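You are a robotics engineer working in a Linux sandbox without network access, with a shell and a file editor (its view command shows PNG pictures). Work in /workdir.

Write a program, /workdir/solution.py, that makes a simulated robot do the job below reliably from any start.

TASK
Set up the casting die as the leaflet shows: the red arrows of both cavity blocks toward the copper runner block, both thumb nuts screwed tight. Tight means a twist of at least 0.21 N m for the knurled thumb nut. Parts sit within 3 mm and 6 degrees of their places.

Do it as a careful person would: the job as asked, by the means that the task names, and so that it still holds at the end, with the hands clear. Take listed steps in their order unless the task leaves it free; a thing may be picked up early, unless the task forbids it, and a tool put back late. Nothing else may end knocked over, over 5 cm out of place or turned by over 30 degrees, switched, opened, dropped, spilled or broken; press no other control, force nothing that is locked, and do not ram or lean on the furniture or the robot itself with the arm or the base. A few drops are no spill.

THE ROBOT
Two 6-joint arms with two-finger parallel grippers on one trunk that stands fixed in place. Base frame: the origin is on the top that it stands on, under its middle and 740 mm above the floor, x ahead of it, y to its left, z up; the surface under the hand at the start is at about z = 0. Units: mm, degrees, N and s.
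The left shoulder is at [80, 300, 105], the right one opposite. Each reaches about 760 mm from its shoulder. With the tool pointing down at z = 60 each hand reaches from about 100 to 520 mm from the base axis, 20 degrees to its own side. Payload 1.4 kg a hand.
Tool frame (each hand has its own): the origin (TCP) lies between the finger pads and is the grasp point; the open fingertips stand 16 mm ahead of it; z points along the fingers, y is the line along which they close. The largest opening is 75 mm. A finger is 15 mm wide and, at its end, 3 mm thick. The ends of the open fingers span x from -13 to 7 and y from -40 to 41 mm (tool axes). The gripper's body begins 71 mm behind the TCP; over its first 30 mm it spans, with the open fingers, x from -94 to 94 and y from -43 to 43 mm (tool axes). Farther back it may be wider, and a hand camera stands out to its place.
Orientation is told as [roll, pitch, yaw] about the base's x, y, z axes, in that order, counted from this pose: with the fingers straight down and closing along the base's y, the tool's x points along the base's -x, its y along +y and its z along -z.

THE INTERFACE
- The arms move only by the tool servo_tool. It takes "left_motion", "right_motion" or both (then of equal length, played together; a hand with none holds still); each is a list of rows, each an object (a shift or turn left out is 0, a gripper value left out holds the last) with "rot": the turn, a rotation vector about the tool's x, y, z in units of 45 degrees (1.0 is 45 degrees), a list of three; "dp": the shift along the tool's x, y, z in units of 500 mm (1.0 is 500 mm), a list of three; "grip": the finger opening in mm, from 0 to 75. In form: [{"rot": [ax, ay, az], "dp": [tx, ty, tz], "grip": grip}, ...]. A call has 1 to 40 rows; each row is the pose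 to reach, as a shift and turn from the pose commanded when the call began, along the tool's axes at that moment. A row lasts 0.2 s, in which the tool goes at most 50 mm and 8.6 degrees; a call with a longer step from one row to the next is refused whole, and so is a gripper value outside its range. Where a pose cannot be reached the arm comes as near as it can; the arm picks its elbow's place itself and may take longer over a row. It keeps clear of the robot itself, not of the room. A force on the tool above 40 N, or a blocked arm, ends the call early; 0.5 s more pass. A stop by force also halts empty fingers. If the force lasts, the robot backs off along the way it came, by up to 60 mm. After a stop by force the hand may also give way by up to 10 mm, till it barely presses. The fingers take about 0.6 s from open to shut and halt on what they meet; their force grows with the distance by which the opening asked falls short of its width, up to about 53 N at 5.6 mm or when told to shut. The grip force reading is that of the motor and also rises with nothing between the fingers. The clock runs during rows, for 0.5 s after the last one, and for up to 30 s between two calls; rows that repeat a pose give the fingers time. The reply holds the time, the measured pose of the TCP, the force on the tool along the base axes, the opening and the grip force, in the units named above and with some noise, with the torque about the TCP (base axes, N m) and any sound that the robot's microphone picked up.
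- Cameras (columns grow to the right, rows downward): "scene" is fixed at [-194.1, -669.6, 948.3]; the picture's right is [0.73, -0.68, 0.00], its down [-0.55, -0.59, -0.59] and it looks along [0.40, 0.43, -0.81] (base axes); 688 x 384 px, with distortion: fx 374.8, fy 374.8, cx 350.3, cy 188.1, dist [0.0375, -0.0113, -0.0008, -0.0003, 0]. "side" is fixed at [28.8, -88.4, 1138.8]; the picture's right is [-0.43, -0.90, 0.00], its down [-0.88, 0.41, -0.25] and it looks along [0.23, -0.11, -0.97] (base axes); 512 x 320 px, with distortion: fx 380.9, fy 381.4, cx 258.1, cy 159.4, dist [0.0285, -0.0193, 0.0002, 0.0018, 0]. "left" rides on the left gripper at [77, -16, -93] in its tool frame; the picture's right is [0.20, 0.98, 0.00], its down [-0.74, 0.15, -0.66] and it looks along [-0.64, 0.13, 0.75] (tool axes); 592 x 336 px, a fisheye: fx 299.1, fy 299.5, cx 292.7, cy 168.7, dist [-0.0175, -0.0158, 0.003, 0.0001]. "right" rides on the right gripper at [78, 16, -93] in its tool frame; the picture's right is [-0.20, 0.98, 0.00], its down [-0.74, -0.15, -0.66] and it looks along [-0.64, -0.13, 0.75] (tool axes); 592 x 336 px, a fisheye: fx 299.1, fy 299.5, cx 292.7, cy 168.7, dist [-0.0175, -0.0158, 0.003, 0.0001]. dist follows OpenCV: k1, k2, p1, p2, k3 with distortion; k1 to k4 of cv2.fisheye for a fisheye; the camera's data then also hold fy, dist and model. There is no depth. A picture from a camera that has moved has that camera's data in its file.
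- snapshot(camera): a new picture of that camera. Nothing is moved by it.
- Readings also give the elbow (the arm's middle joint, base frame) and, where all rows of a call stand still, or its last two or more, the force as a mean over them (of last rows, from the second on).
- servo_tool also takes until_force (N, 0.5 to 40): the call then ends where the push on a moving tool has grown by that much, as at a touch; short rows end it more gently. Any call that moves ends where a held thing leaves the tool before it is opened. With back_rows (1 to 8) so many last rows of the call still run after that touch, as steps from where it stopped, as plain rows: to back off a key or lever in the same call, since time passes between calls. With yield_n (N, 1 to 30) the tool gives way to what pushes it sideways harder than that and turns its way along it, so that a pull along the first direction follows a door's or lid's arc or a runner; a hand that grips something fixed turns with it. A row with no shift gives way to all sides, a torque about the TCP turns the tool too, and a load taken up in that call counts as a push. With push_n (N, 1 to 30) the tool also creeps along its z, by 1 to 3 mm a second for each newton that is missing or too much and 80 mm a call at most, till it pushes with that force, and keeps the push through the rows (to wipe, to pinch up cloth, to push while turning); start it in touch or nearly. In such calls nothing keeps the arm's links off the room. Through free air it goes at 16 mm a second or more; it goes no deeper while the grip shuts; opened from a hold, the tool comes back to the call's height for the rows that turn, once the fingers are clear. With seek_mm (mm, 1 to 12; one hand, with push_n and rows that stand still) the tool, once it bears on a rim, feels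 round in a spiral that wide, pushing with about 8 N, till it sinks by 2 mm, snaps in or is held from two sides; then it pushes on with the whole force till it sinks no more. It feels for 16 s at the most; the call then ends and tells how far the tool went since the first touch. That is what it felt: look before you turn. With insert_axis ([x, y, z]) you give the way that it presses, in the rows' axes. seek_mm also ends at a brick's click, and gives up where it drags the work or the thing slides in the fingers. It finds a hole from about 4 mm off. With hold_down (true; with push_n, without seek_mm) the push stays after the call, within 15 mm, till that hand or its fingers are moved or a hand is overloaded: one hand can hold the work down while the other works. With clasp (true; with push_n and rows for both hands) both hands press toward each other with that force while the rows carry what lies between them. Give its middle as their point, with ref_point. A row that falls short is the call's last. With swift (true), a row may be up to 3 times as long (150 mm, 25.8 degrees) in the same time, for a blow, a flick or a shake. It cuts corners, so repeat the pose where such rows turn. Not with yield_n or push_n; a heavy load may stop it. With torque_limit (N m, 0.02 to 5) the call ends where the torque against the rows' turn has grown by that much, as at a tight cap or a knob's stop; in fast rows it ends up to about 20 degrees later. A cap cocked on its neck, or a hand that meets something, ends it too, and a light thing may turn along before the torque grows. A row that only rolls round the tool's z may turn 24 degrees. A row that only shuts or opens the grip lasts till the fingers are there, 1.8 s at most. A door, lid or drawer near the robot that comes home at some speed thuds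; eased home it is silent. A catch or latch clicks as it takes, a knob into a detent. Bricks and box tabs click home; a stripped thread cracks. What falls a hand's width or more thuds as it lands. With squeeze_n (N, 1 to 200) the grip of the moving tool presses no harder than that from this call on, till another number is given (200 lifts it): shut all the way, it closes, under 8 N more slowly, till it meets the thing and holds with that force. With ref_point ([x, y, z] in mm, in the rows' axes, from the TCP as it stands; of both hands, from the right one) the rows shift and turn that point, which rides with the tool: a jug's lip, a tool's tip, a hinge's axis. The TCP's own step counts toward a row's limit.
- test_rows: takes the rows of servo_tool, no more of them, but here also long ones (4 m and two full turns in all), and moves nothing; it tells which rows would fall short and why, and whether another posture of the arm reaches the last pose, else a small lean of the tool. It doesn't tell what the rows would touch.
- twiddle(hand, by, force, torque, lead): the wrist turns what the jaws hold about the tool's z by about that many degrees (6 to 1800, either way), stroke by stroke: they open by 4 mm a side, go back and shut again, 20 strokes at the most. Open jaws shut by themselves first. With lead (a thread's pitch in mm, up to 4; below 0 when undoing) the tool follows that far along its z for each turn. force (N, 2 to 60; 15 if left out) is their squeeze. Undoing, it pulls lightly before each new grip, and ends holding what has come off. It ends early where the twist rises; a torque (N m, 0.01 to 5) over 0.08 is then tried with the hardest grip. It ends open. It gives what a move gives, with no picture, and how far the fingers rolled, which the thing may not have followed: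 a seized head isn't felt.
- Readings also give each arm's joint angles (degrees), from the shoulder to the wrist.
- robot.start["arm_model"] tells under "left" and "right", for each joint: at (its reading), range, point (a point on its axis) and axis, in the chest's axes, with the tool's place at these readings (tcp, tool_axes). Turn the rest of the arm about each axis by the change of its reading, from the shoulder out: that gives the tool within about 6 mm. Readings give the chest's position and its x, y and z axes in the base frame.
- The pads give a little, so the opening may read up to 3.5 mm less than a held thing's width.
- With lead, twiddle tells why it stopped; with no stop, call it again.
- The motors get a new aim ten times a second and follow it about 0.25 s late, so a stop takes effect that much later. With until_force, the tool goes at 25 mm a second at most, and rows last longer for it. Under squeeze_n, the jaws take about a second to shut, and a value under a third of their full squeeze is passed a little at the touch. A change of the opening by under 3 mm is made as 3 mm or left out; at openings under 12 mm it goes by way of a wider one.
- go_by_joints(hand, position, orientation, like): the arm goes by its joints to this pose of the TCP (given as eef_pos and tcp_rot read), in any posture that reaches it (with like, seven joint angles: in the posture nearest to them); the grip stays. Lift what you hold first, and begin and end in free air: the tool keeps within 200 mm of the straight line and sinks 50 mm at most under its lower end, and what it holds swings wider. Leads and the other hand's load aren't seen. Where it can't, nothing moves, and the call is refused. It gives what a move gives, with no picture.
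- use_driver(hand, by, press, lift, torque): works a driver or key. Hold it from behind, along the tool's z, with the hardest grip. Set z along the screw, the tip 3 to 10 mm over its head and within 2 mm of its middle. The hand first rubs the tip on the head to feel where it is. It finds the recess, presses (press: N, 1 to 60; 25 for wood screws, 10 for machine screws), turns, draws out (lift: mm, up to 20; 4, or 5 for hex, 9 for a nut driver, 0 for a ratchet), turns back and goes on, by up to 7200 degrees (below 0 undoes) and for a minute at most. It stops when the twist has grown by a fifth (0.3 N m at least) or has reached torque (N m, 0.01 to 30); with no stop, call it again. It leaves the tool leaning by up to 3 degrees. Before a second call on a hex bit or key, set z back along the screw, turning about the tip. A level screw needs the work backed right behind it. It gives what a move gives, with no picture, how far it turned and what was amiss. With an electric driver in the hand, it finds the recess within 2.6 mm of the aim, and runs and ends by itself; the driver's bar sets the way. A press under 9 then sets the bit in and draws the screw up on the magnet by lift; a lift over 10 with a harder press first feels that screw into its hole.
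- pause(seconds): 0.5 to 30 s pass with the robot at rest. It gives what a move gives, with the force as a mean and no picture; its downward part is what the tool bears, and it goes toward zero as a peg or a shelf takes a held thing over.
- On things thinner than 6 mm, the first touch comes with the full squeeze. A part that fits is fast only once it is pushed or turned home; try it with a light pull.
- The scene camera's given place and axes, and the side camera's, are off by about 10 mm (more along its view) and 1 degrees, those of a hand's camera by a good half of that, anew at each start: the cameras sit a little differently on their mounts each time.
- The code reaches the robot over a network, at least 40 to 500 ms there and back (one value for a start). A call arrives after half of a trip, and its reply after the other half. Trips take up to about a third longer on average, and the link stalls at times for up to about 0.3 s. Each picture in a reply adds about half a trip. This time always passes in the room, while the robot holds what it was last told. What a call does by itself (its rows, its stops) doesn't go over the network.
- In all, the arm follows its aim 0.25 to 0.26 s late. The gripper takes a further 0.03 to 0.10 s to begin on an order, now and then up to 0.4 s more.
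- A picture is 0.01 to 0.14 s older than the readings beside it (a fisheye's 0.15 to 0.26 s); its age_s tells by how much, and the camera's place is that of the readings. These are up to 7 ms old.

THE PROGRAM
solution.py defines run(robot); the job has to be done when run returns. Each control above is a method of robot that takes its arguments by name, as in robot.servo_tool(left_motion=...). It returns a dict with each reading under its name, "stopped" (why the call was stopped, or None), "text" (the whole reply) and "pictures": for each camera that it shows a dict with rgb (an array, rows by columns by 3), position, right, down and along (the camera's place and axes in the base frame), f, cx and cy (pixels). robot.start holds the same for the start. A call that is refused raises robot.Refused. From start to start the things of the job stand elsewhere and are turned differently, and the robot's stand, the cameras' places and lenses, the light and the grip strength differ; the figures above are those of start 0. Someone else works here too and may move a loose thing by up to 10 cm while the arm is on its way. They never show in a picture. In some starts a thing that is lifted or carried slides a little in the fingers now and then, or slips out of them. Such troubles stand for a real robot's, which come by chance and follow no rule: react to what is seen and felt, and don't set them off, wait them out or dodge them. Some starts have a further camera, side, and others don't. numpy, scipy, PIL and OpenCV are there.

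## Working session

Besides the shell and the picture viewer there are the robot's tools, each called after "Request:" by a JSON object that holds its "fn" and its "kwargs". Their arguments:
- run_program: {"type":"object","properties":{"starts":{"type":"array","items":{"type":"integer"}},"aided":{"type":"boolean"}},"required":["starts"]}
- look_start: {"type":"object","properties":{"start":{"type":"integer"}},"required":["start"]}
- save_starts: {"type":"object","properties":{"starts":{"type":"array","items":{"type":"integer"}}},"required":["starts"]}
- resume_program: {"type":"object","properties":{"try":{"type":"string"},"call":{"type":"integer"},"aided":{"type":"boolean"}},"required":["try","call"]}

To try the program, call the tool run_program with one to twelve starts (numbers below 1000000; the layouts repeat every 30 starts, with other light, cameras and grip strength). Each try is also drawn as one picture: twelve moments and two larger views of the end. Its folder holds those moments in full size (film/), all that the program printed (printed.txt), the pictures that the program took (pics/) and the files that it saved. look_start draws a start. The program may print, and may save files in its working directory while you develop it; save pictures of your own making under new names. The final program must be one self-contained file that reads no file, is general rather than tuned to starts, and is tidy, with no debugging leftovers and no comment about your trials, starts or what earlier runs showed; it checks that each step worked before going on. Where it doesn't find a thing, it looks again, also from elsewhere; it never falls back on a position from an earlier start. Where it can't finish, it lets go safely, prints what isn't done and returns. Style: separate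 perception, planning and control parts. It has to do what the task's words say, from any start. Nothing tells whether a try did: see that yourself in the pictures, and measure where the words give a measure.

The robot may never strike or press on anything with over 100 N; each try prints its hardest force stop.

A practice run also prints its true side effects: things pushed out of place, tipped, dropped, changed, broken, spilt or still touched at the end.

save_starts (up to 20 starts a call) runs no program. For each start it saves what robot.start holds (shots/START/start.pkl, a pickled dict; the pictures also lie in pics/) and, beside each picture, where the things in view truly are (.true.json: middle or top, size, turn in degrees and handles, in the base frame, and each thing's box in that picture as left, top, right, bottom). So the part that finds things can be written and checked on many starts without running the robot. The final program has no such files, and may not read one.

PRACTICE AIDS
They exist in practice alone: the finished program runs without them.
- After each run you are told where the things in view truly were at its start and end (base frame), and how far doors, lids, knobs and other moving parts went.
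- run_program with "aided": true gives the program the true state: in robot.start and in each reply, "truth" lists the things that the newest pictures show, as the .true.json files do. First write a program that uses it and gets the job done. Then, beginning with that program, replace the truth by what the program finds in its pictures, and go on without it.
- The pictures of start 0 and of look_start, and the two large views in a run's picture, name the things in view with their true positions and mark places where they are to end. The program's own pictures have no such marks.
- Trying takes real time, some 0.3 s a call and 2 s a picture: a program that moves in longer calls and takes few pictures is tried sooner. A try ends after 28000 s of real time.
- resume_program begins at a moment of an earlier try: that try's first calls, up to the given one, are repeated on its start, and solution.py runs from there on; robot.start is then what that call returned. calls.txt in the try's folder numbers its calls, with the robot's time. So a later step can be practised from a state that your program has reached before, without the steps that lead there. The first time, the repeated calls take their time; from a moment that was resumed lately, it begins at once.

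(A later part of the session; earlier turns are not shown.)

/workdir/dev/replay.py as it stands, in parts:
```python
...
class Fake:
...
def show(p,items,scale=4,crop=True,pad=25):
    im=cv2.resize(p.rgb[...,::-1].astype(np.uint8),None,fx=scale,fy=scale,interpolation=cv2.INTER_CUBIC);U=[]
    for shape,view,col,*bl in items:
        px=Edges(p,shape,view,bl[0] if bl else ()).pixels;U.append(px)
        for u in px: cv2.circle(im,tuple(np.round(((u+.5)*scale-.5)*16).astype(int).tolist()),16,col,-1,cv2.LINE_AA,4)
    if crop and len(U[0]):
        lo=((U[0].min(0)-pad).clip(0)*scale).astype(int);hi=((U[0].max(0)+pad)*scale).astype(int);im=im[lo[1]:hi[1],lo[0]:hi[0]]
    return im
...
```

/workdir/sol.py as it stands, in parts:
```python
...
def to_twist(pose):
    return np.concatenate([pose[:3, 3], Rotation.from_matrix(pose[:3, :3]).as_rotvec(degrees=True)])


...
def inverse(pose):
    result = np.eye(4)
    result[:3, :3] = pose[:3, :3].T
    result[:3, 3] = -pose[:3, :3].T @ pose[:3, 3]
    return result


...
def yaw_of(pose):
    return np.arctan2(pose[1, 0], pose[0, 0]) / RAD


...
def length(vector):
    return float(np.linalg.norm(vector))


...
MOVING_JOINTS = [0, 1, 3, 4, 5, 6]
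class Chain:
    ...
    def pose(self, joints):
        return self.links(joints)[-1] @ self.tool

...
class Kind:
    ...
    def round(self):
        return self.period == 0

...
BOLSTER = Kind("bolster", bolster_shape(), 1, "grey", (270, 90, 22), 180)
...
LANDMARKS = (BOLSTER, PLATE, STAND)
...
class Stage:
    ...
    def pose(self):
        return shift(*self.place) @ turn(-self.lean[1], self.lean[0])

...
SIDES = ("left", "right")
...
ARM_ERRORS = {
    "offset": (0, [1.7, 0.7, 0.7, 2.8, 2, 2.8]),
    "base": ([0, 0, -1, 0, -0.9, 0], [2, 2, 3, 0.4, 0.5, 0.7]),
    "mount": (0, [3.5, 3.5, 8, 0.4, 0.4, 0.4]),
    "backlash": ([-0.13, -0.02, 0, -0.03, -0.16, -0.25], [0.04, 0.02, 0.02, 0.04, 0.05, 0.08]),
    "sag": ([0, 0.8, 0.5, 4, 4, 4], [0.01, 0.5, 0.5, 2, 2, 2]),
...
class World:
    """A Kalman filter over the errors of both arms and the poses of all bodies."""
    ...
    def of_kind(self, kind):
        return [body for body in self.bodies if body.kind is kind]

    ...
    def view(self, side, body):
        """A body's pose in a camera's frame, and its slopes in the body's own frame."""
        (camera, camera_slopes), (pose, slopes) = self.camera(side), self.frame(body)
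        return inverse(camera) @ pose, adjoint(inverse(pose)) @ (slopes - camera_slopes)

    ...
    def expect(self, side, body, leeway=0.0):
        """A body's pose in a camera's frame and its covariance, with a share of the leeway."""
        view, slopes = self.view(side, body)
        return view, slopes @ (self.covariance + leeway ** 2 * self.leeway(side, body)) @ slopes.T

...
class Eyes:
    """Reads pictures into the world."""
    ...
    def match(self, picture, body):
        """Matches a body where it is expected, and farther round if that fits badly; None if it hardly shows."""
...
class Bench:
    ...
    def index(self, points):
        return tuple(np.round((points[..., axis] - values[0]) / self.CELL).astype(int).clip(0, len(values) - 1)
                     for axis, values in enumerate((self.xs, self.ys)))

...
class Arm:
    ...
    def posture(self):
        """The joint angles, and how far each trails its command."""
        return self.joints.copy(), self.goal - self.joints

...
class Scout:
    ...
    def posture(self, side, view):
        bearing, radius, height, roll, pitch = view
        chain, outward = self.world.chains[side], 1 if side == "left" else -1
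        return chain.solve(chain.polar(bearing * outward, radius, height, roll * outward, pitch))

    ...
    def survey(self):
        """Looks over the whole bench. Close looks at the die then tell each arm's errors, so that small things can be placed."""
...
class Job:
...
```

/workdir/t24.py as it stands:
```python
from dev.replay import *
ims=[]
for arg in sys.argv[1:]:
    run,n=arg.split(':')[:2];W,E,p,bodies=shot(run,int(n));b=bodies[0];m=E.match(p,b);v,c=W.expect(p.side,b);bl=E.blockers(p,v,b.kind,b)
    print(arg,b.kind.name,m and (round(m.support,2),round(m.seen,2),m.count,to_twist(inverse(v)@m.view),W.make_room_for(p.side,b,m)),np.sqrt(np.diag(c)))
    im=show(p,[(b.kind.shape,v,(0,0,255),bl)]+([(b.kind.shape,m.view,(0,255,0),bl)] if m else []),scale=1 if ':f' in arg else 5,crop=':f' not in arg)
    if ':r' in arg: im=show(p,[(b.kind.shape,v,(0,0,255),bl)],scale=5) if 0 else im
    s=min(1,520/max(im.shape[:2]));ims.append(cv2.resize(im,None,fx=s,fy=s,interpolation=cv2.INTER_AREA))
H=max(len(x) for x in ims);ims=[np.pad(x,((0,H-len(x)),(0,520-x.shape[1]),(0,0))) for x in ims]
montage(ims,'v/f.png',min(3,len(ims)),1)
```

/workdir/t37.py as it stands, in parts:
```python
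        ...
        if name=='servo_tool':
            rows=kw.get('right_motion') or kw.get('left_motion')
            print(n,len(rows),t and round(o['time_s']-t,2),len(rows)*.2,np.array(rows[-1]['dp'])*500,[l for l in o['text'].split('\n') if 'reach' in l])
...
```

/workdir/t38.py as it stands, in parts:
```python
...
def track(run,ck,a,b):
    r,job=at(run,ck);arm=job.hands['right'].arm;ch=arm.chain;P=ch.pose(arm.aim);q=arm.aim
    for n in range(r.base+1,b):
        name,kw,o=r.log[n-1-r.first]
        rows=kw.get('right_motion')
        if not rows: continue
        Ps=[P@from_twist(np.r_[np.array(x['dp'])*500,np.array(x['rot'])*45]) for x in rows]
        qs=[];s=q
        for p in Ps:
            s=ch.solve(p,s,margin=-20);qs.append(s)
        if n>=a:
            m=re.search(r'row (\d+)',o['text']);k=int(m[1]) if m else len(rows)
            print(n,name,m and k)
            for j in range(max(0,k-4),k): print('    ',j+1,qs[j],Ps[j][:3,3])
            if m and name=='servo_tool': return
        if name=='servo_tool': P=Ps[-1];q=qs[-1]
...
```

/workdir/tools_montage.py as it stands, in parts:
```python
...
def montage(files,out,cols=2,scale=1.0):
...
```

View /workdir/v/f.png

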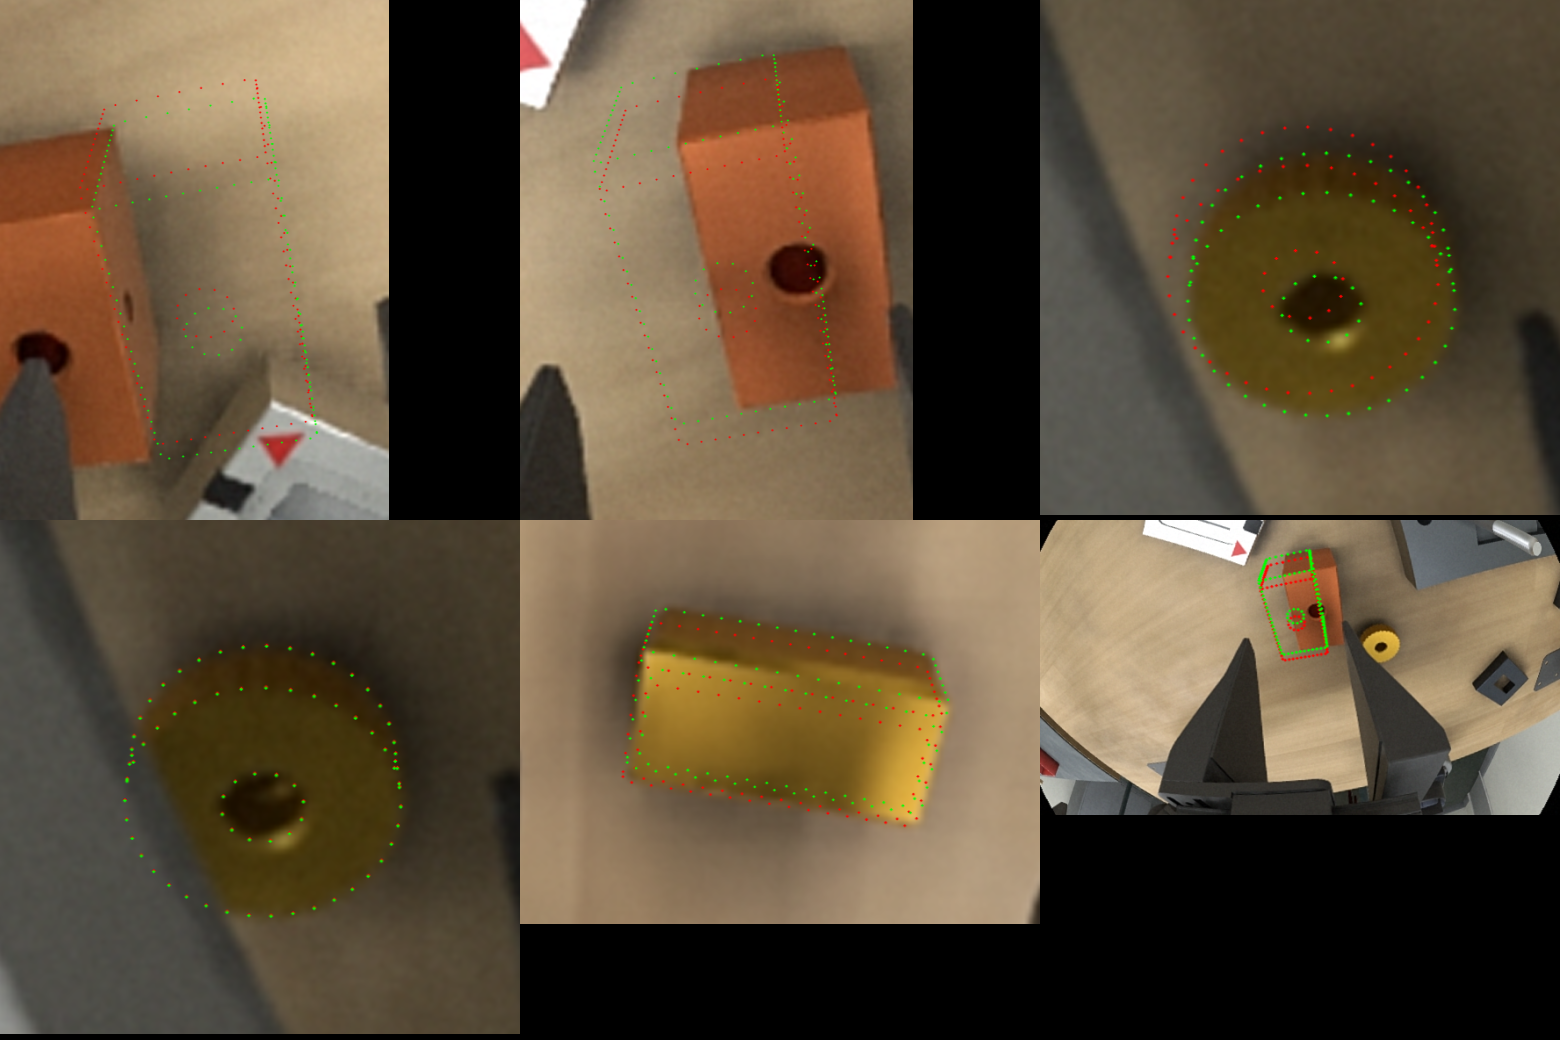

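```bash
cd /workdir && cat t39.py | head -30; cat > t53.py <<'E'
from dev.replay import *
for run,ck in [a.split(':') for a in sys.argv[1:]]:
    r,j=at(run,ck)
    if isinstance(j,tuple): j=j[0]
    W=j.world;print(run,ck)
    for s in SIDES:
        for n in ('offset','base','mount'): print('  ',s,n,W.mean[W.errors[s][n]],np.sqrt(np.diag(W.covariance))[W.errors[s][n]])
    print('  ',[(b.kind.name[:6],W.pose(b)[:3,3].round().tolist()) for b in W.bodies])
E
ls runs/042_start63 | tr '\n' ' ' | cut -c1-600; python3 t53.py 042_start63:t84 042_start63:t141 $(ls -d runs/03[456]_start33 | head -1 | cut -d/ -f2):s
```

```text
from dev.replay import *
import json
NAME={'copper runner block':COPPER,'cavity block':CAVITY,'slot core':CORE,'cover block':COVER,'thick washer':WASHER,'guide pillar':PILLAR,'clamp plate':PLATE,'sprue bush':BUSH,'pouring cone':CONE,'knurled thumb nut':NUT,'pin stand':STAND}
def truth(start):
    T={}
    for f in glob.glob(f'/workdir/shots/{start%30}/pics/*.true.json'):
        for t in json.load(open(f))['things']: T[(t['name'],tuple(t['centre']))]=t
    return list(T.values())
def report(W,start,errs=True):
    T=truth(start)
    for side in SIDES if errs else ():
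        for k in ('offset','base','mount'): s=W.errors[side][k];print(side,k,W.mean[s],np.sqrt(np.diag(W.covariance))[s])
    for b in W.bodies:
        m=apply(W.pose(b),b.kind.middle);c=[t['centre'] for t in T if NAME.get(t['name']) is b.kind or b.kind.name in t['name']]
        d=min((m-x for x in c),key=length,default=None)
        print(' ',b.kind.name,m,round(yaw_of(W.pose(b))),round(tilt_of(W.pose(b))),'F' if b.fitted else d)
    print('missing',[k.name for k in W.missing(LANDMARKS+LOOSE+(PILLAR,))])
if __name__=='__main__':
    run=sys.argv[1]
    for ck in sys.argv[2:]:
        r,job=at(run,ck);job=job[0] if isinstance(job,tuple) else job;report(job.world,int(run.split('start')[1]))
calls.txt ck_101.pkl ck_113.pkl ck_125.pkl ck_137.pkl ck_149.pkl ck_80.pkl ck_91.pkl ck_look105.pkl ck_look117.pkl ck_look129.pkl ck_look141.pkl ck_look153.pkl ck_look84.pkl ck_look94.pkl ck_t105.pkl ck_t117.pkl ck_t129.pkl ck_t141.pkl ck_t84.pkl ck_t94.pkl film film.png log.pkl my_105.png my_117.png my_129.png my_141.png my_153.png my_84.png my_94.png pics printed.txt solution.py trace.txt 
042_start63 t84
   left offset [ 0.95 -1.89  1.43 -3.56 -0.92  7.01] [1.31 0.61 0.96 0.82 0.31 0.64]
   left base [ 0.77  3.18 -4.2   0.36 -3.02  0.1 ] [3.18 2.29 3.63 0.35 0.27 1.27]
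   left mount [-1.26 -2.99 -0.53 -1.22  0.4  -0.42] [1.22 0.84 0.8  0.23 0.4  0.45]
   right offset [-0.78 -0.37 -0.18 -0.16 -0.69 -1.02] [1.25 0.1  0.33 0.25 0.05 0.54]
   right base [ 0.92 -2.66 -1.74 -0.   -0.51 -0.14] [2.16 2.1  1.25 0.03 0.05 1.22]
   right mount [ 0.84  2.25 -1.55 -0.54 -0.14 -0.16] [1.14 0.56 0.62 0.03 0.35 0.41]
   [('clamp ', [467.0, -199.0, 0.0]), ('bolste', [288.0, -165.0, 0.0]), ('pin st', [207.0, -595.0, -0.0]), ('copper', [235.0, 81.0, -0.0]), ('cover ', [186.0, -241.0, -0.0]), ('thumb ', [366.0, -550.0, 0.0]), ('cover ', [95.0, -128.0, 0.0]), ('slot c', [523.0, 169.0, 0.0]), ('thumb ', [202.0, 3.0, 0.0]), ('pourin', [188.0, -540.0, 0.0]), ('thick ', [421.0, 18.0, -0.0]), ('thick ', [328.0, -411.0, -0.0]), ('cavity', [250.0, -445.0, -0.0]), ('sprue ', [231.0, -645.0, 14.0]), ('cavity', [340.0, 66.0, -0.0]), ('slot c', [247.0, -702.0, 0.0]), ('guide ', [126.0, -569.0, 3.0]), ('guide ', [174.0, -585.0, 3.0])]
042_start63 t141
   left offset [ 1.06 -2.4   0.36 -3.56 -0.7   6.67] [1.26 0.47 0.7  0.65 0.15 0.56]
   left base [-1.93  2.62 -9.54  0.77 -2.97  0.32] [2.88 2.03 2.88 0.23 0.16 1.21]
   left mount [-0.77 -3.22 -1.49 -1.12  0.06 -0.24] [1.16 0.64 0.71 0.1  0.37 0.41]
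   right offset [ 0.35 -0.33 -0.11 -0.23 -0.71 -0.98] [1.22 0.09 0.3  0.21 0.05 0.54]
   right base [ 1.42 -4.24 -1.24  0.02 -0.49 -0.87] [2.06 1.93 1.13 0.02 0.05 1.2 ]
   right mount [ 0.82  2.24 -1.53 -0.54 -0.15 -0.16] [1.14 0.55 0.62 0.03 0.35 0.41]
   [('clamp ', [467.0, -198.0, 0.0]), ('bolste', [288.0, -165.0, 0.0]), ('pin st', [209.0, -596.0, -0.0]), ('cover ', [186.0, -241.0, 0.0]), ('thumb ', [369.0, -550.0, 0.0]), ('cover ', [95.0, -129.0, 0.0]), ('slot c', [532.0, 162.0, -0.0]), ('thumb ', [201.0, 3.0, 0.0]), ('pourin', [190.0, -541.0, 0.0]), ('thick ', [420.0, 18.0, -0.0]), ('thick ', [330.0, -411.0, -0.0]), ('cavity', [252.0, -446.0, -0.0]), ('sprue ', [234.0, -646.0, 14.0]), ('cavity', [339.0, 66.0, -0.0]), ('slot c', [250.0, -702.0, 0.0]), ('guide ', [128.0, -571.0, 3.0]), ('guide ', [176.0, -586.0, 3.0]), ('copper', [258.0, 46.0, 0.0])]
034_start33 s
   left offset [ 0.98 -1.96  2.29 -4.03 -1.2   6.81] [1.28 0.6  0.95 0.82 0.32 0.65]
   left base [ 3.56  2.26 -6.09  0.39 -3.52 -0.06] [3.18 2.3  3.68 0.33 0.28 1.26]
   left mount [ 2.14 -0.62  2.33 -1.6   0.87  0.07] [1.23 0.85 0.8  0.26 0.41 0.45]
   right offset [-1.1  -0.48 -0.16 -0.15 -0.68 -1.19] [1.23 0.11 0.34 0.26 0.05 0.53]
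   right base [-0.36 -3.4  -1.57 -0.   -0.45 -0.  ] [2.15 2.11 1.29 0.03 0.05 1.2 ]
   right mount [ 2.06 -4.06 -0.72 -0.75  0.34 -0.02] [1.16 0.54 0.61 0.03 0.35 0.4 ]
   [('clamp ', [466.0, -201.0, 0.0]), ('bolste', [287.0, -167.0, 0.0]), ('pin st', [205.0, -597.0, -0.0]), ('copper', [235.0, 79.0, -0.0]), ('cover ', [94.0, -129.0, 0.0]), ('slot c', [524.0, 166.0, -0.0]), ('cover ', [185.0, -242.0, 0.0]), ('thumb ', [202.0, 2.0, 0.0]), ('thumb ', [365.0, -552.0, -0.0]), ('pourin', [186.0, -542.0, 0.0]), ('thick ', [421.0, 15.0, -0.0]), ('thick ', [327.0, -413.0, 0.0]), ('cavity', [248.0, -447.0, -0.0]), ('cavity', [340.0, 64.0, 0.0]), ('sprue ', [228.0, -647.0, 14.0]), ('slot c', [244.0, -703.0, 0.0]), ('guide ', [172.0, -586.0, 3.0]), ('guide ', [124.0, -571.0, 3.0])]
```

```bash
cd /workdir && cat > t54.py <<'E'
from dev.replay import *
np.set_printoptions(precision=1,suppress=True,linewidth=220)
for d in sorted(glob.glob('runs/03[456]_start*'),key=lambda d:int(d.split('start')[1])):
    run=d.split('/')[1]
    if not os.path.exists(d+'/ck_s.pkl'): continue
    r,j=at(run,'s');W=j.world;o=run[-2:]+' %4d '%W.pose(W.of_kind(BOLSTER)[0])[1,3]
    for s in SIDES:
        e=W.errors[s];chi=sum(((W.mean[e[n]]-ARM_ERRORS[n][0])**2/np.square(ARM_ERRORS[n][1])).sum() for n in ('offset','base','mount'))
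        o+=f" | {s[0]} {W.mean[e['offset']]} {W.mean[e['base']][2:5]} chi {chi:.0f}"
    print(o)
E
python3 t54.py
```

```text
30 -158  | l [-0.8  0.5 -1.   4.2 -1.  -2.3] [-7.6  0.2 -1.3] chi 20 | r [ 0.3  0.   0.6  0.7 -1.2  0.7] [-1.2 -0.1 -1.1] chi 9
31  -58  | l [-0.1 -0.5 -0.6 -1.1  1.6 -0. ] [-3.2  0.1 -0.5] chi 11 | r [ 0.1  0.   0.2 -2.3  0.3  3.6] [ 0.4 -0.1 -0.9] chi 13
32 -154  | l [-1.3  0.4 -0.6  2.5  0.5 -0.5] [-4.7  0.3 -1. ] chi 10 | r [ 1.1 -0.6  1.  -3.9 -0.8 -2.3] [ 1.  -0.  -0.7] chi 11
33 -166  | l [ 1.  -2.   2.3 -4.  -1.2  6.8] [-6.1  0.4 -3.5] chi 84 | r [-1.1 -0.5 -0.2 -0.2 -0.7 -1.2] [-1.6 -0.  -0.4] chi 11
34 -161  | l [-0.7  0.8 -0.3 -0.3 -1.9  2.1] [-1.8  0.3 -1.6] chi 14 | r [ 0.4 -0.   0.2 -1.1  1.  -0.5] [-0.9  0.1 -1. ] chi 3
35 -257  | l [ 0.   0.3 -0.5  1.7 -0.1 -2.8] [-4.4  0.  -1.3] chi 9 | r [-0.1  0.   0.2  2.  -2.6  4.2] [-2.8 -0.3 -0.9] chi 18
36   50  | l [-2.9 -0.3  1.3  2.4 -1.8 -0.9] [ 1.5  0.2 -0.5] chi 22 | r [ 2.7  0.4  0.1 -5.7 -0.2 -1.1] [ 2.1 -0.3 -1. ] chi 22
37  243  | l [-0.5 -0.5  0.1  1.1 -0.9  2.2] [-2.4  0.1 -0.5] chi 13 | r [-0.3  0.2  0.   1.6 -2.  -1.2] [-2.5 -0.2 -1.2] chi 12
38  238  | l [ 0.6 -0.2  0.1  1.  -0.7 -1.3] [-2.2  0.1 -0.5] chi 4 | r [-0.5 -0.2  0.7  3.   0.1  1. ] [ 0.  -0.  -0.8] chi 5
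39  137  | l [ 0.9  0.1 -0.2 -0.6  1.6  0.6] [-1.5 -0.  -0.6] chi 5 | r [-0.4  0.5  0.3  1.2  0.2 -1. ] [-2.3  0.1 -1.4] chi 5
40 -161  | l [ 0.1  0.5 -0.7  0.8  0.1 -1.9] [-3.3  0.  -1.1] chi 5 | r [-0.6 -0.5  0.4  0.7 -0.7 -4.3] [-1.3 -0.1 -0.5] chi 8
41   35  | l [0.7 0.2 0.7 2.1 1.2 3.2] [-0.4 -0.1 -0.9] chi 6 | r [-0.4  0.2  0.6  3.4 -0.6 -3.4] [-1.8 -0.1 -1.1] chi 10
42   44  | l [ 0.6  0.6  0.  -0.8  3.  -0.4] [-0.1 -0.1 -1.1] chi 9 | r [ 0.3  0.4  0.4 -0.5  1.3  3.4] [-2.1  0.2 -1.4] chi 16
43  140  | l [ 0.5 -0.   0.2 -2.3  0.7 -1.9] [ 1.   0.  -0.7] chi 11 | r [-0.3 -0.2  0.1 -0.5  0.1  3.7] [-1.6  0.  -0.9] chi 8
44 -258  | l [-1.4  0.4 -0.4  0.3 -3.3  2.9] [-3.4  0.3 -1.6] chi 15 | r [ 1.1 -0.2  0.5 -4.6  1.1 -1. ] [ 1.3  0.2 -0.7] chi 19
45 -161  | l [-1.3 -0.5  0.4  5.  -0.6  4.1] [-3.1 -0.1 -0.4] chi 13 | r [ 1.8 -0.4  0.2  1.3  2.8 -1.5] [-1.   0.1 -0.4] chi 9
46 -259  | l [-0.5  0.1 -0.8  1.2  0.1  1.9] [-3.3  0.1 -0.7] chi 9 | r [ 0.4 -0.  -0.2  0.1  0.4 -1.3] [-2.3 -0.  -0.7] chi 5
47 -162  | l [ 0.7  0.3 -0.2 -0.6  0.7 -0.9] [-0.6  0.  -0.9] chi 4 | r [-0.8 -0.5  0.9  0.7 -0.6 -0.8] [ 0.1 -0.1 -0.6] chi 8
48 -256  | l [-1.7  0.3 -0.2  1.5 -1.8 -1.9] [-1.9  0.1 -1. ] chi 11 | r [ 1.3  0.3  0.2 -3.   0.6  1.5] [-0.1  0.2 -1. ] chi 9
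49   42  | l [-1.2 -0.2  0.7  0.4 -0.8 -0.7] [ 0.7  0.2 -0.5] chi 8 | r [ 0.6  0.2  0.6 -3.2 -1.8 -4.5] [ 2.  -0.1 -1.1] chi 14
50  235  | l [ 0.4  0.3  0.2 -2.3 -2.1 -3.4] [-0.3  0.2 -1.1] chi 9 | r [ 0.1  0.3 -0.2  2.   3.7 -0.3] [-4.2  0.3 -1.3] chi 16
51   40  | l [ 0.2  0.2  0.9 -1.2  1.7  0.9] [ 2.   0.  -0.9] chi 8 | r [-0.1 -0.2  0.5 -0.7 -0.2  1.8] [-0.6  0.  -0.9] chi 10
52  141  | l [ 0.1  0.7  0.4  0.3  0.5 -0.5] [ 0.   0.1 -1.3] chi 5 | r [ 0.2 -0.   0.1  1.   0.4 -2.2] [-1.4 -0.1 -0.7] chi 12
53   -8  | l [-0.9  0.2  0.5  1.8 -0.4  1.9] [ 0.9  0.1 -0.8] chi 5 | r [ 1.1 -0.2  0.4 -0.2  1.   0. ] [-1.3  0.  -1.1] chi 3
54  -59  | l [-0.1  0.7 -0.6  1.7  0.1  1.4] [-3.9  0.1 -1.6] chi 8 | r [ 0.1  0.3 -0.   1.3 -0.2  0.8] [-2.1 -0.1 -1.2] chi 10
55  287  | l [ 1.2 -0.4  0.4  0.3  1.3  2.2] [-0.8 -0.  -0.3] chi 9 | r [-0.2  0.9 -0.1  2.6  0.8  1.2] [-3.4 -0.  -1.7] chi 8
56  -61  | l [-1.1  0.2 -0.4 -0.5 -2.1  1.7] [-1.6  0.4 -0.8] chi 10 | r [ 1.2 -0.4  0.4 -3.5  2.  -0.2] [-0.4  0.4 -0.9] chi 10
57   49  | l [-0.9  0.2  0.1  1.   3.5 -1.2] [-2.  -0.1 -1. ] chi 15 | r [ 1.3 -0.3  0.6 -5.  -1.8  0.3] [ 3.6  0.1 -0.6] chi 23
58  236  | l [ 1.2  0.2 -0.  -3.7 -0.  -0.1] [ 0.9  0.1 -0.9] chi 9 | r [-1.6  0.1  0.   0.4 -2.8  0.1] [-3.4 -0.2 -1.3] chi 7
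59  143  | l [-0.3  0.   0.4  0.9 -0.1 -5. ] [-0.8  0.1 -0.7] chi 19 | r [-0.6 -0.1  0.4  1.5 -2.4 -3. ] [-1.2 -0.1 -1. ] chi 14
```

```bash
cd /workdir && cat > t55.py <<'E'
from dev.replay import *
np.set_printoptions(precision=1,suppress=True,linewidth=220)
r=Fake(sys.argv[1]);G['_R'][0]=r;side=sys.argv[2]
def chi(W,s):
    e=W.errors[s];return sum(((W.mean[e[n]]-ARM_ERRORS[n][0])**2/np.square(ARM_ERRORS[n][1])).sum() for n in ('offset','base','mount'))
ab=World.absorb;P=[];cur=[None];en=Eyes.enter
def enter(s,p):
    cur[0]=p;en(s,p)
    if p not in P: P.append(p)
Eyes.enter=enter;ims=[]
def absorb(W,s,b,m):
    c=chi(W,s);v=W.expect(s,b)[0];o=ab(W,s,b,m)
    if s==side and (abs(chi(W,s)-c)>3 or not o) and b.kind:
        print(P.index(cur[0]),b.kind.name,o,round(m.support,2),round(m.seen,2),round(c),'->',round(chi(W,s)),to_twist(inverse(v)@m.view),round(length(v[:3,3])))
        if len(ims)<6 and chi(W,s)-c>8: ims.append(show(cur[0],[(b.kind.shape,v,(0,0,255)),(b.kind.shape,m.view,(0,255,0))],scale=1,crop=False))
    return o
World.absorb=absorb
j=Job(r)
try: j.scout.survey()
except End: pass
print(chi(j.world,side))
if ims: montage(ims,'v/f.png',min(3,len(ims)),1)
E
python3 t55.py 042_start63 left
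```

```text
27 clamp plate True 0.5 0.9 1 -> 16 [ -1.5  -0.5 -24.3   1.8  -4.6  -8. ] 389
1 clamp plate True 0.47 1.0 22 -> 25 [  8.3   0.4 -10.6   2.4  -0.3   2.3] 497
26 cavity block True 0.49 0.38 23 -> 26 [-2.3  1.9  3.4  0.5  0.2  0.1] 476
0 slot core True 0.82 0.66 28 -> 33 [-4.7 -3.1  1.5 -0.4  0.3 -0.3] 412
0 thick washer True 0.76 1.0 33 -> 36 [-2.9  8.7 -7.4  1.2  0.7  0.2] 405
0 cavity block True 0.53 1.0 36 -> 40 [ 5.6  1.3  2.5  0.1 -1.2  0.8] 335
1 bolster True 0.7 0.56 42 -> 48 [-1.3  2.6  1.6  0.3  0.1  0.3] 414
2 thumb nut True 0.41 0.75 48 -> 52 [ 1.5 10.  -6.9  1.5 -0.2  0.1] 359
4 copper runner block True 0.53 1.0 52 -> 46 [-3.2  8.5  1.5  1.   0.5 -0.8] 385
5 copper runner block True 0.57 0.78 45 -> 49 [-8.1  0.7  4.9  0.3  1.4  0.4] 354
54.57519683712897
```

```bash
cd /workdir && cat >> t55.py <<'E'
W=j.world;E=j.scout.eyes;ims=[]
for i in map(int,sys.argv[3:]):
    p=P[i];E.enter(p);print(i,p.side,p.posture[0],[(b.kind.name[:5],round(m.support,2)) for b in W.bodies for m in [E.match(p,b)] if m])
    ims.append(show(p,[(b.kind.shape,W.view(p.side,b)[0],(0,255,0)) for b in W.bodies if W.view(p.side,b)[0][2,3]>30],scale=1,crop=False))
montage(ims,'v/f.png',2,1)
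E
python3 t55.py 042_start63 left 26 27 28 1 | tail -4
```

```text
26 left [ 61.8  39.7  51.3  84.9  70.5 -76.3] [('clamp', np.float64(0.37)), ('bolst', np.float64(0.38)), ('cover', np.float64(0.29)), ('cover', np.float64(0.29)), ('thick', np.float64(0.14)), ('cavit', np.float64(0.48))]
27 left [63.7 32.4 57.7 70.5 90.  -0. ] [('clamp', np.float64(0.47)), ('bolst', np.float64(0.38)), ('cover', np.float64(0.21)), ('thick', np.float64(0.05)), ('thick', np.float64(0.06)), ('cavit', np.float64(0.34))]
28 right [ 22.4   1.7 105.2  72.8  89.7  66.2] [('clamp', np.float64(0.91)), ('bolst', np.float64(0.76)), ('cover', np.float64(0.84)), ('pouri', np.float64(0.71)), ('thick', np.float64(0.71)), ('cavit', np.float64(0.62)), ('guide', np.float64(0.64)), ('guide', np.float64(0.82))]
1 left [30.4 10.1 77.7 76.9 89.8 -0.2] [('clamp', np.float64(0.83)), ('bolst', np.float64(0.69)), ('slot ', np.float64(0.78)), ('thick', np.float64(0.16))]
```

View /workdir/v/f.png

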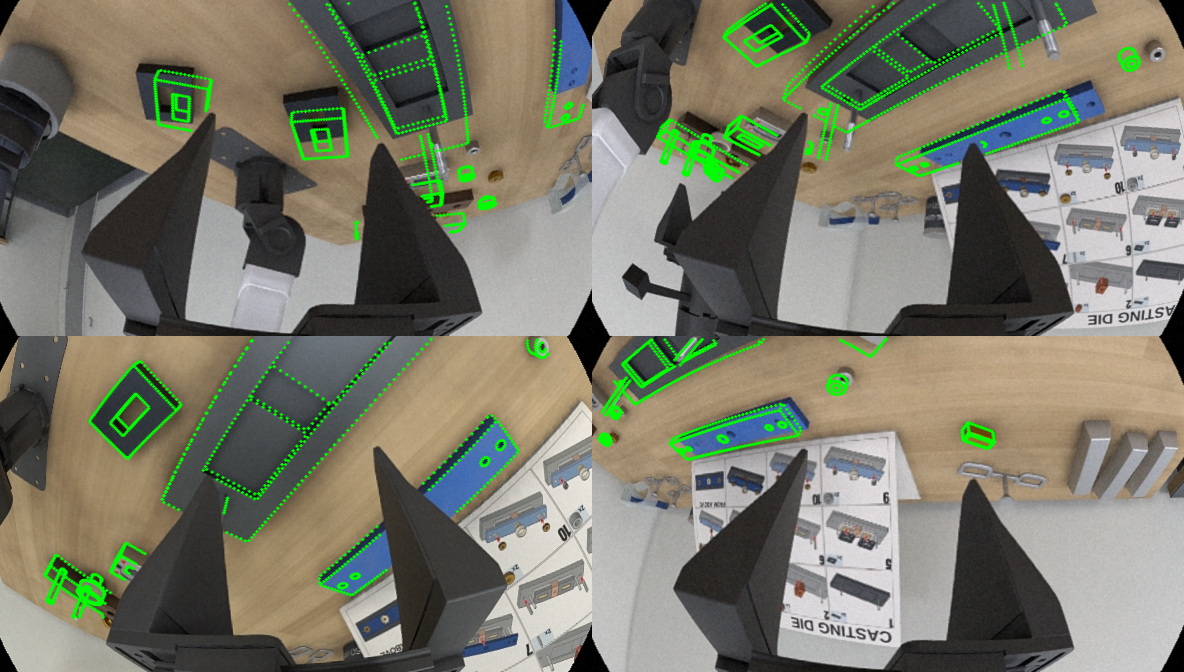

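```bash
cd /workdir && cat > t56.py <<'E'
from dev.replay import *
from t52 import survey_pics
np.set_printoptions(precision=1,suppress=True,linewidth=220)
E
sed -n 1,40p t52.py; cat > t56.py <<'E'
from dev.replay import *
np.set_printoptions(precision=1,suppress=True,linewidth=220)
r=Fake(sys.argv[1]);G['_R'][0]=r;side=sys.argv[2]
P=[];en=Eyes.enter
def enter(s,p):
    en(s,p)
    if p not in P: P.append(p)
Eyes.enter=enter
si=Eyes.sight
def sight(s,p,kinds):
    o=si(s,p,kinds)
    for x in o:
        if p.side==side and x.kind in LANDMARKS: print(P.index(p),x.kind.name,round(x.score,2),round(x.match.support,2),round(x.match.seen,2),x.pose[:2,3],round(yaw_of(x.pose)))
    return o
Eyes.sight=sight
j=Job(r)
try: j.scout.survey()
except End: pass
E
python3 t56.py 042_start63 left
```

```text
from t39 import *
def survey_pics(run):
    r=Fake(run);job=Job(r);pics=[];f=Hand.picture
    def g(s): p=f(s);pics.append(p);return p
    Hand.picture=g
    try: job.scout.survey()
    except (End,AssertionError) as e: print('cut',repr(e))
    Hand.picture=f;return job,pics
def gauge(W,s):
    T=truth(s);A=[];B=[]
    for b in W.bodies:
        m=apply(W.pose(b),b.kind.middle);c=[t for t in T if NAME.get(t['name']) is b.kind]
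        if c: t=min(c,key=lambda t:length(m-t['centre']));A.append(m);B.append(t['centre'])
    A=np.array(A);B=np.array(B);D=np.vstack([np.column_stack([np.ones(len(A)),0*A[:,0],-A[:,1]]),np.column_stack([0*A[:,0],np.ones(len(A)),A[:,0]])]);y=np.concatenate([(B-A)[:,0],(B-A)[:,1]]);w=np.ones(len(y))
    for _ in range(5): x=np.linalg.lstsq(D*w[:,None],y*w,rcond=None)[0];res=y-D@x;w=1/np.sqrt(1+(res/3)**2)
    return x*(1,1,57.3),np.sort(np.hypot(*res.reshape(2,-1)))[[len(A)//2,-2,-1]]
if __name__=='__main__':
  for run in sys.argv[1:]:
    s=int(run.split('start')[1]);job,pics=survey_pics(run);W=job.world;E=job.scout.eyes;print(run,len(pics),gauge(W,s))
    for side in SIDES: print(side,*[W.mean[W.errors[side][k]] for k in ('offset','base','mount','sag')])
    M=[]
    for p in pics:
        E.enter(p);M.append([(b,m) for b in W.bodies for m in [E.match(p,b)] if m and m.support>b.kind.least_support])
    n=len(W.mean);prior=W.mean.copy();P=np.zeros((n,n))
    for side in SIDES:
        for k,(mu,sd) in ARM_ERRORS.items(): sl=W.errors[side][k];prior[sl]=mu;P[sl,sl]=np.diag(np.ones(6)*np.square(sd))
        sl=W.fingers[side].slot;prior[sl]=0;P[sl,sl]=np.eye(6)*.09
    for b in W.bodies: prior[b.slot]=0;P[b.slot,b.slot]=doubt_about(b.kind,W.pose(b),IN_STAND if b.kind is PILLAR else ON_BENCH*(9,9,1,1,1,9))
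    for it in range(4):
        H=np.linalg.inv(P+1e-9*np.eye(n));g=H@(prior-W.mean);cost=(prior-W.mean)@g
        for p,ms in zip(pics,M):
            W.postures[p.side]=(p.posture[0],np.clip(p.posture[1]/FRICTION_LAG,-1,1));pl=W.errors[p.side]['play'];W.mean[pl]=0
            h=np.zeros((n,n));q=np.zeros(n);c=0
            for b,m in ms:
                v,J=W.view(p.side,b);e=to_twist(inverse(m.view)@v);h+=J.T@m.information@J;q+=J.T@(m.pull-m.information@e);c+=e@m.information@e-2*e@m.pull
            K=np.linalg.inv(h[pl,pl]+np.diag(1/np.square(ARM_ERRORS['play'][1])));c-=q[pl]@K@q[pl];q=q-h[:,pl]@K@q[pl];h=h-h[:,pl]@K@h[pl];h[pl]=0;h[:,pl]=0;q[pl]=0;H+=h;g+=q;cost+=c
        for side in SIDES:
            ms=W.errors[side]['mount']
        W.mean+=np.linalg.solve(H,g);print(it,round(cost),gauge(W,s))
    for side in SIDES: print(side,*[W.mean[W.errors[side][k]] for k in ('offset','base','mount','sag')])
0 bolster 0.05 0.1 0.8 [643.5 234.8] 84
0 clamp plate 0.17 0.41 0.71 [ 385.9 -154.2] 88
1 clamp plate 0.19 0.37 1.0 [ 397.9 -125.4] 92
2 bolster 0.09 0.18 0.94 [257.  -10.6] 88
3 clamp plate 0.21 0.42 1.0 [ 429.7 -104.2] 84
27 bolster 0.16 0.37 0.68 [300.7 -76.2] 84
27 clamp plate 0.3 0.54 0.96 [ 453.8 -136.1] 80
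```

```bash
cd /workdir && cat > t57.py <<'E'
from dev.replay import *
for run,n in [a.split(':') for a in sys.argv[1:]]:
    r=Fake(run);n=int(n)
    for i in range(n-4,n):
        name,kw,o=r.log[i]
        rows=kw.get('left_motion') or kw.get('right_motion') or []
        print(i+1,name,len(rows),[ (np.round(np.array(x['dp'])*500,1).tolist(),np.round(np.array(x['rot'])*45,1).tolist()) for x in rows[:3]],(o if isinstance(o,str) else o['text'][:100].replace('\n',' ')))
E
python3 t57.py 042_start76:707 042_start84:820 042_start87:565 | cut -c1-330; echo; grep -B7 -A3 -m3 "TROUBLE the right arm" runs/042_start66/trace.txt | cut -c1-150; grep -B5 -m1 TROUBLE runs/042_start69/trace.txt | cut -c1-150
```

```text
704 servo_tool 10 [([-2.5, 1.7, -0.8], [1.7, 0.2, 0.4]), ([2.7, -1.1, -4.1], [-1.9, -0.9, -0.4]), ([-2.0, 1.9, -2.4], [1.5, 0.2, 0.5])] time_s: 1597.5 left_eef_pos: [202.9, 382.4, 149.7] left_tcp_rot: [-0.1, 0.4, 30.6] left_contact_forc
705 servo_tool 2 [([0.0, 0.0, 0.0], [0.0, 0.0, 0.0]), ([0.0, 0.0, 0.0], [0.0, 0.0, 0.0])] time_s: 1598.8 left_eef_pos: [202.9, 382.4, 149.7] left_tcp_rot: [-0.1, 0.4, 30.6] left_contact_forc
706 test_rows 27 [([2.6, -1.7, 4.0], [0.0, 0.7, 3.4]), ([-2.5, 2.3, 1.4], [-0.1, 0.2, -5.3]), ([-1.6, 1.9, 1.4], [-0.1, 0.2, -12.3])] every row is in reach
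707 servo_tool 27 [([2.6, -1.7, 4.0], [0.0, 0.7, 3.4]), ([-2.5, 2.3, 1.4], [-0.1, 0.2, -5.3]), ([-1.6, 1.9, 1.4], [-0.1, 0.2, -12.3])] row 2 steps farther than a row can; nothing moved
817 servo_tool 7 [([0.2, -0.1, 0.2], [0.0, 0.0, 7.1]), ([0.4, -0.3, 0.3], [0.1, 0.0, 14.1]), ([0.6, -0.6, 0.5], [0.1, 0.1, 21.2])] time_s: 2211.8 left_eef_pos: [291.3, 33.6, 93.3] left_tcp_rot: [-2.5, -1.1, 7.6] left_contact_force:
818 servo_tool 7 [([-0.1, -0.2, 0.2], [0.1, 0.0, 7.0]), ([-0.3, -0.5, 0.3], [0.1, 0.0, 14.0]), ([-0.4, -0.8, 0.5], [0.2, -0.0, 21.0])] time_s: 2213.9 left_eef_pos: [303.8, 25.6, 94.2] left_tcp_rot: [-2.9, -5.4, -13.2] left_contact_forc
819 servo_tool 2 [([0.0, 0.0, 0.0], [0.0, 0.0, 0.0]), ([0.0, 0.0, 0.0], [0.0, 0.0, 0.0])] time_s: 2215.1 left_eef_pos: [304.2, 25.8, 94.2] left_tcp_rot: [-2.9, -5.4, -13.1] left_contact_forc
820 servo_tool 17 [([26.3, 1.0, 3.4], [-0.6, 6.2, 2.2]), ([19.4, 2.4, -3.0], [-0.3, 4.0, -6.4]), ([19.4, 2.4, -3.1], [-0.5, 3.9, -13.4])] row 2 steps farther than a row can; nothing moved
562 servo_tool 10 [([-2.7, -0.8, 0.2], [-0.9, 1.3, -0.4]), ([2.3, 0.0, -5.6], [1.3, -1.8, 0.6]), ([-2.4, -1.1, -1.7], [-0.9, 1.1, -0.4])] time_s: 1486.3 left_eef_pos: [280.4, 133.4, 99.6] left_tcp_rot: [-4.1, -1.2, -42.5] left_contact_for
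563 servo_tool 2 [([0.0, 0.0, 0.0], [0.0, 0.0, 0.0]), ([0.0, 0.0, 0.0], [0.0, 0.0, 0.0])] time_s: 1487.5 left_eef_pos: [281.0, 133.9, 99.7] left_tcp_rot: [-4.1, -1.3, -42.4] left_contact_for
564 test_rows 24 [([2.4, -0.2, 6.3], [-0.4, 0.5, 4.3]), ([-1.2, 1.5, 2.3], [-0.2, 0.0, -4.4]), ([-0.5, 1.5, 2.0], [-0.2, -0.0, -11.4])] every row is in reach
565 servo_tool 24 [([2.4, -0.2, 6.3], [-0.4, 0.5, 4.3]), ([-1.2, 1.5, 2.3], [-0.2, 0.0, -4.4]), ([-0.5, 1.5, 2.0], [-0.2, -0.0, -11.4])] row 2 steps farther than a row can; nothing moved

    153 stage [-0.1 -0.2 3.5 -0.3 0.2 0.2] [0.6 -1.2 -3.6]
    154 stage [-0.0 0.2 -0.0 -0.0 -0.1 0.2] [1.2 -2.8 -0.6]
  155 look 7 / 7 0.69/0.49 0.65/0.21  [0.3 0.3 -0.1 -0.1 -0.3 0.1] gap 49.9 w 5.3
  attempt True [0.0 5.0]
  159 look 6 / 6 0.84/0.70  [0.4 0.1 -0.1 -0.0 -0.1 -0.1] gap 59.8 w 0.0
160 TAKE cavity block right pitch 20 cost 11.1 7.3 seat [434.9 -120.8 0.0]
  162 look 2 / 2 0.71/1.00   gap 69.1 w 0.0
162 TROUBLE the right arm can't reach a pose
164 TAKE cavity block left pitch 30 cost 13.8 7.2 seat [435.1 -121.2 0.0]
  166 look 4 / 4 0.69/0.94   gap 69.8 w 0.0
  168 look 4 / 4 0.65/1.00   gap 69.8 w 0.0
--
  463 look 6 / 6 0.73/0.70 0.78/0.36  [-0.9 1.2 17.3 5.9 -5.1 -0.0] gap 26.7 w 0.5
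  465 look 6 / 6 0.74/0.70 0.79/0.35  [-0.5 1.2 18.6 5.8 -5.4 -0.1] gap 26.7 w 0.6
    466 stage [-0.1 0.9 9.6 5.7 -5.7 0.0] [0.4 0.1 -0.2]
    467 stage [-1.2 0.5 4.7 6.3 -5.3 -0.0] [0.9 1.1 -0.4]
    468 stage [-0.4 2.2 1.6 1.2 -0.4 0.2] [-1.2 -1.9 -0.1]
    469 stage [-0.6 2.3 0.8 0.4 0.0 -0.2] [-1.3 -1.0 4.6]
  470 STOPPED stopped in row 10 (right hand): the force on the tool passed its limit at 40 N (the readings are from after the stop); the commanded pos
470 TROUBLE the right arm was stopped: stopped in row 10 (right hand): the force on the tool passed its limit at 40 N (the readings are from after the
  474 look 5 / 6 0.75/0.76   gap 26.7 w 0.6
  482 look 5 / 6 0.63/1.00   gap 36.6 w 0.0
486 TAKE sprue bush left pitch 0 cost 8.3 5.8 seat [178.1 -73.4 -0.0]
--
  846 look 8 / 9 0.63/0.96   gap 43.1 w 0.0
  851 look 1 / 1 0.61/0.92   gap 43.1 w 0.0
    854 turn 34 0.17 h 0.4 0.19 7.4
  860 look 1 / 1 0.62/0.96   gap 40.3 w 0.0
    863 turn 4 0.48 h 0.5 0.54 37.5
    864 turn 4 0.44 h 0.5 0.46 42.0
865 TIGHT 0.44
867 TROUBLE the right arm can't reach a pose
867 TROUBLE the right arm can't reach a pose
867 TROUBLE the right arm can't reach a pose
867 TROUBLE the right arm can't reach a pose
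  463 look 1 / 1 0.64/1.00   gap 47.5 w 0.0
  465 look 1 / 1 0.72/1.00   gap 47.5 w 0.0
  467 look 1 / 1 0.66/1.00   gap 47.5 w 0.0
  469 look 1 / 1 0.74/1.00   gap 47.5 w 0.0
  471 look 1 / 1 0.71/1.00   gap 47.5 w 0.0
471 TROUBLE the right hand doesn't get to the sprue bush
```

```bash
cd /workdir && cat > t58.py <<'E'
from dev.replay import *
np.set_printoptions(precision=1,suppress=True,linewidth=220)
for run,a,b,side in [a.split(':') for a in sys.argv[1:]]:
    r=Fake(run)
    for i in range(int(a)-1,int(b)):
        name,kw,o=r.log[i]
        if isinstance(o,str) or name=='test_rows': print(i+1,name,str(o)[:90]);continue
        rows=kw.get('left_motion') or kw.get('right_motion') or []
        print(i+1,name,len(rows),o[side+'_eef_pos'],o[side+'_tcp_rot'],np.array(o[side+'_joint angles'])[MOVING_JOINTS],o[side+'_contact_force'],o[side+'_ft_torque'],o[side+'_finger_gap'])
E
python3 t58.py 042_start66:864:867:right 042_start66:160:162:right 042_start66:466:472:right 042_start69:464:471:right | cut -c1-200; python3 t24.py 042_start66:465 042_start66:474 042_start87:657:f 042_start69:471 >/dev/null
```

```text
864 servo_tool 7 [177.7, -416.9, 153.9] [-0.1, -1.1, -45.1] [-44.8 -14.2 110.2  82.9  90.1   0.3] [1.3, -0.7, 0.0] [-0.04, 0.02, -0.04] 39.7
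865 servo_tool 2 [177.7, -416.9, 153.9] [-0.1, -1.1, -45.1] [-44.8 -14.2 110.2  82.9  90.1   0.3] [0.2, -0.4, 0.5] [-0.04, 0.0, -0.05] 39.7
866 servo_tool 14 [177.7, -416.8, 153.9] [-0.1, -1.1, -45.1] [-44.8 -14.3 110.3  82.9  90.1   0.3] [0.2, -0.1, 0.4] [-0.05, 0.04, -0.03] 39.7
867 servo_tool 17 [177.6, -416.8, 153.9] [-0.1, -1.1, -45.1] [-44.8 -14.3 110.3  82.9  90.1   0.3] [0.7, -0.8, -1.0] [-0.02, 0.01, -0.01] 39.7
160 servo_tool 31 [180.0, -420.8, 149.2] [-0.3, -0.9, -45.4] [-45.  -13.2 110.6  81.7  90.3   0.4] [0.3, -1.0, 0.9] [0.03, 0.03, 0.02] 75.0
161 servo_tool 21 [425.7, -141.5, 56.8] [-4.0, -17.0, -37.8] [ 25.   29.6  81.6  64.6 106.9  62.8] [-4.5, -1.9, -0.9] [0.01, 0.07, 0.02] 69.1Traceback (most recent call last):
  File "/workdir/t58.py", line 9, in <module>
    print(i+1,name,len(rows),o[side+'_eef_pos'],o[side+'_tcp_rot'],np.array(o[side+'_joint angles'])[MOVING_JOINTS],o[side+'_contact_force'],o[side+'_ft_torque'],o[side+'_finger_gap'])
                             ~^^^^^^^^^^^^^^^^^
KeyError: 'right_eef_pos'
```

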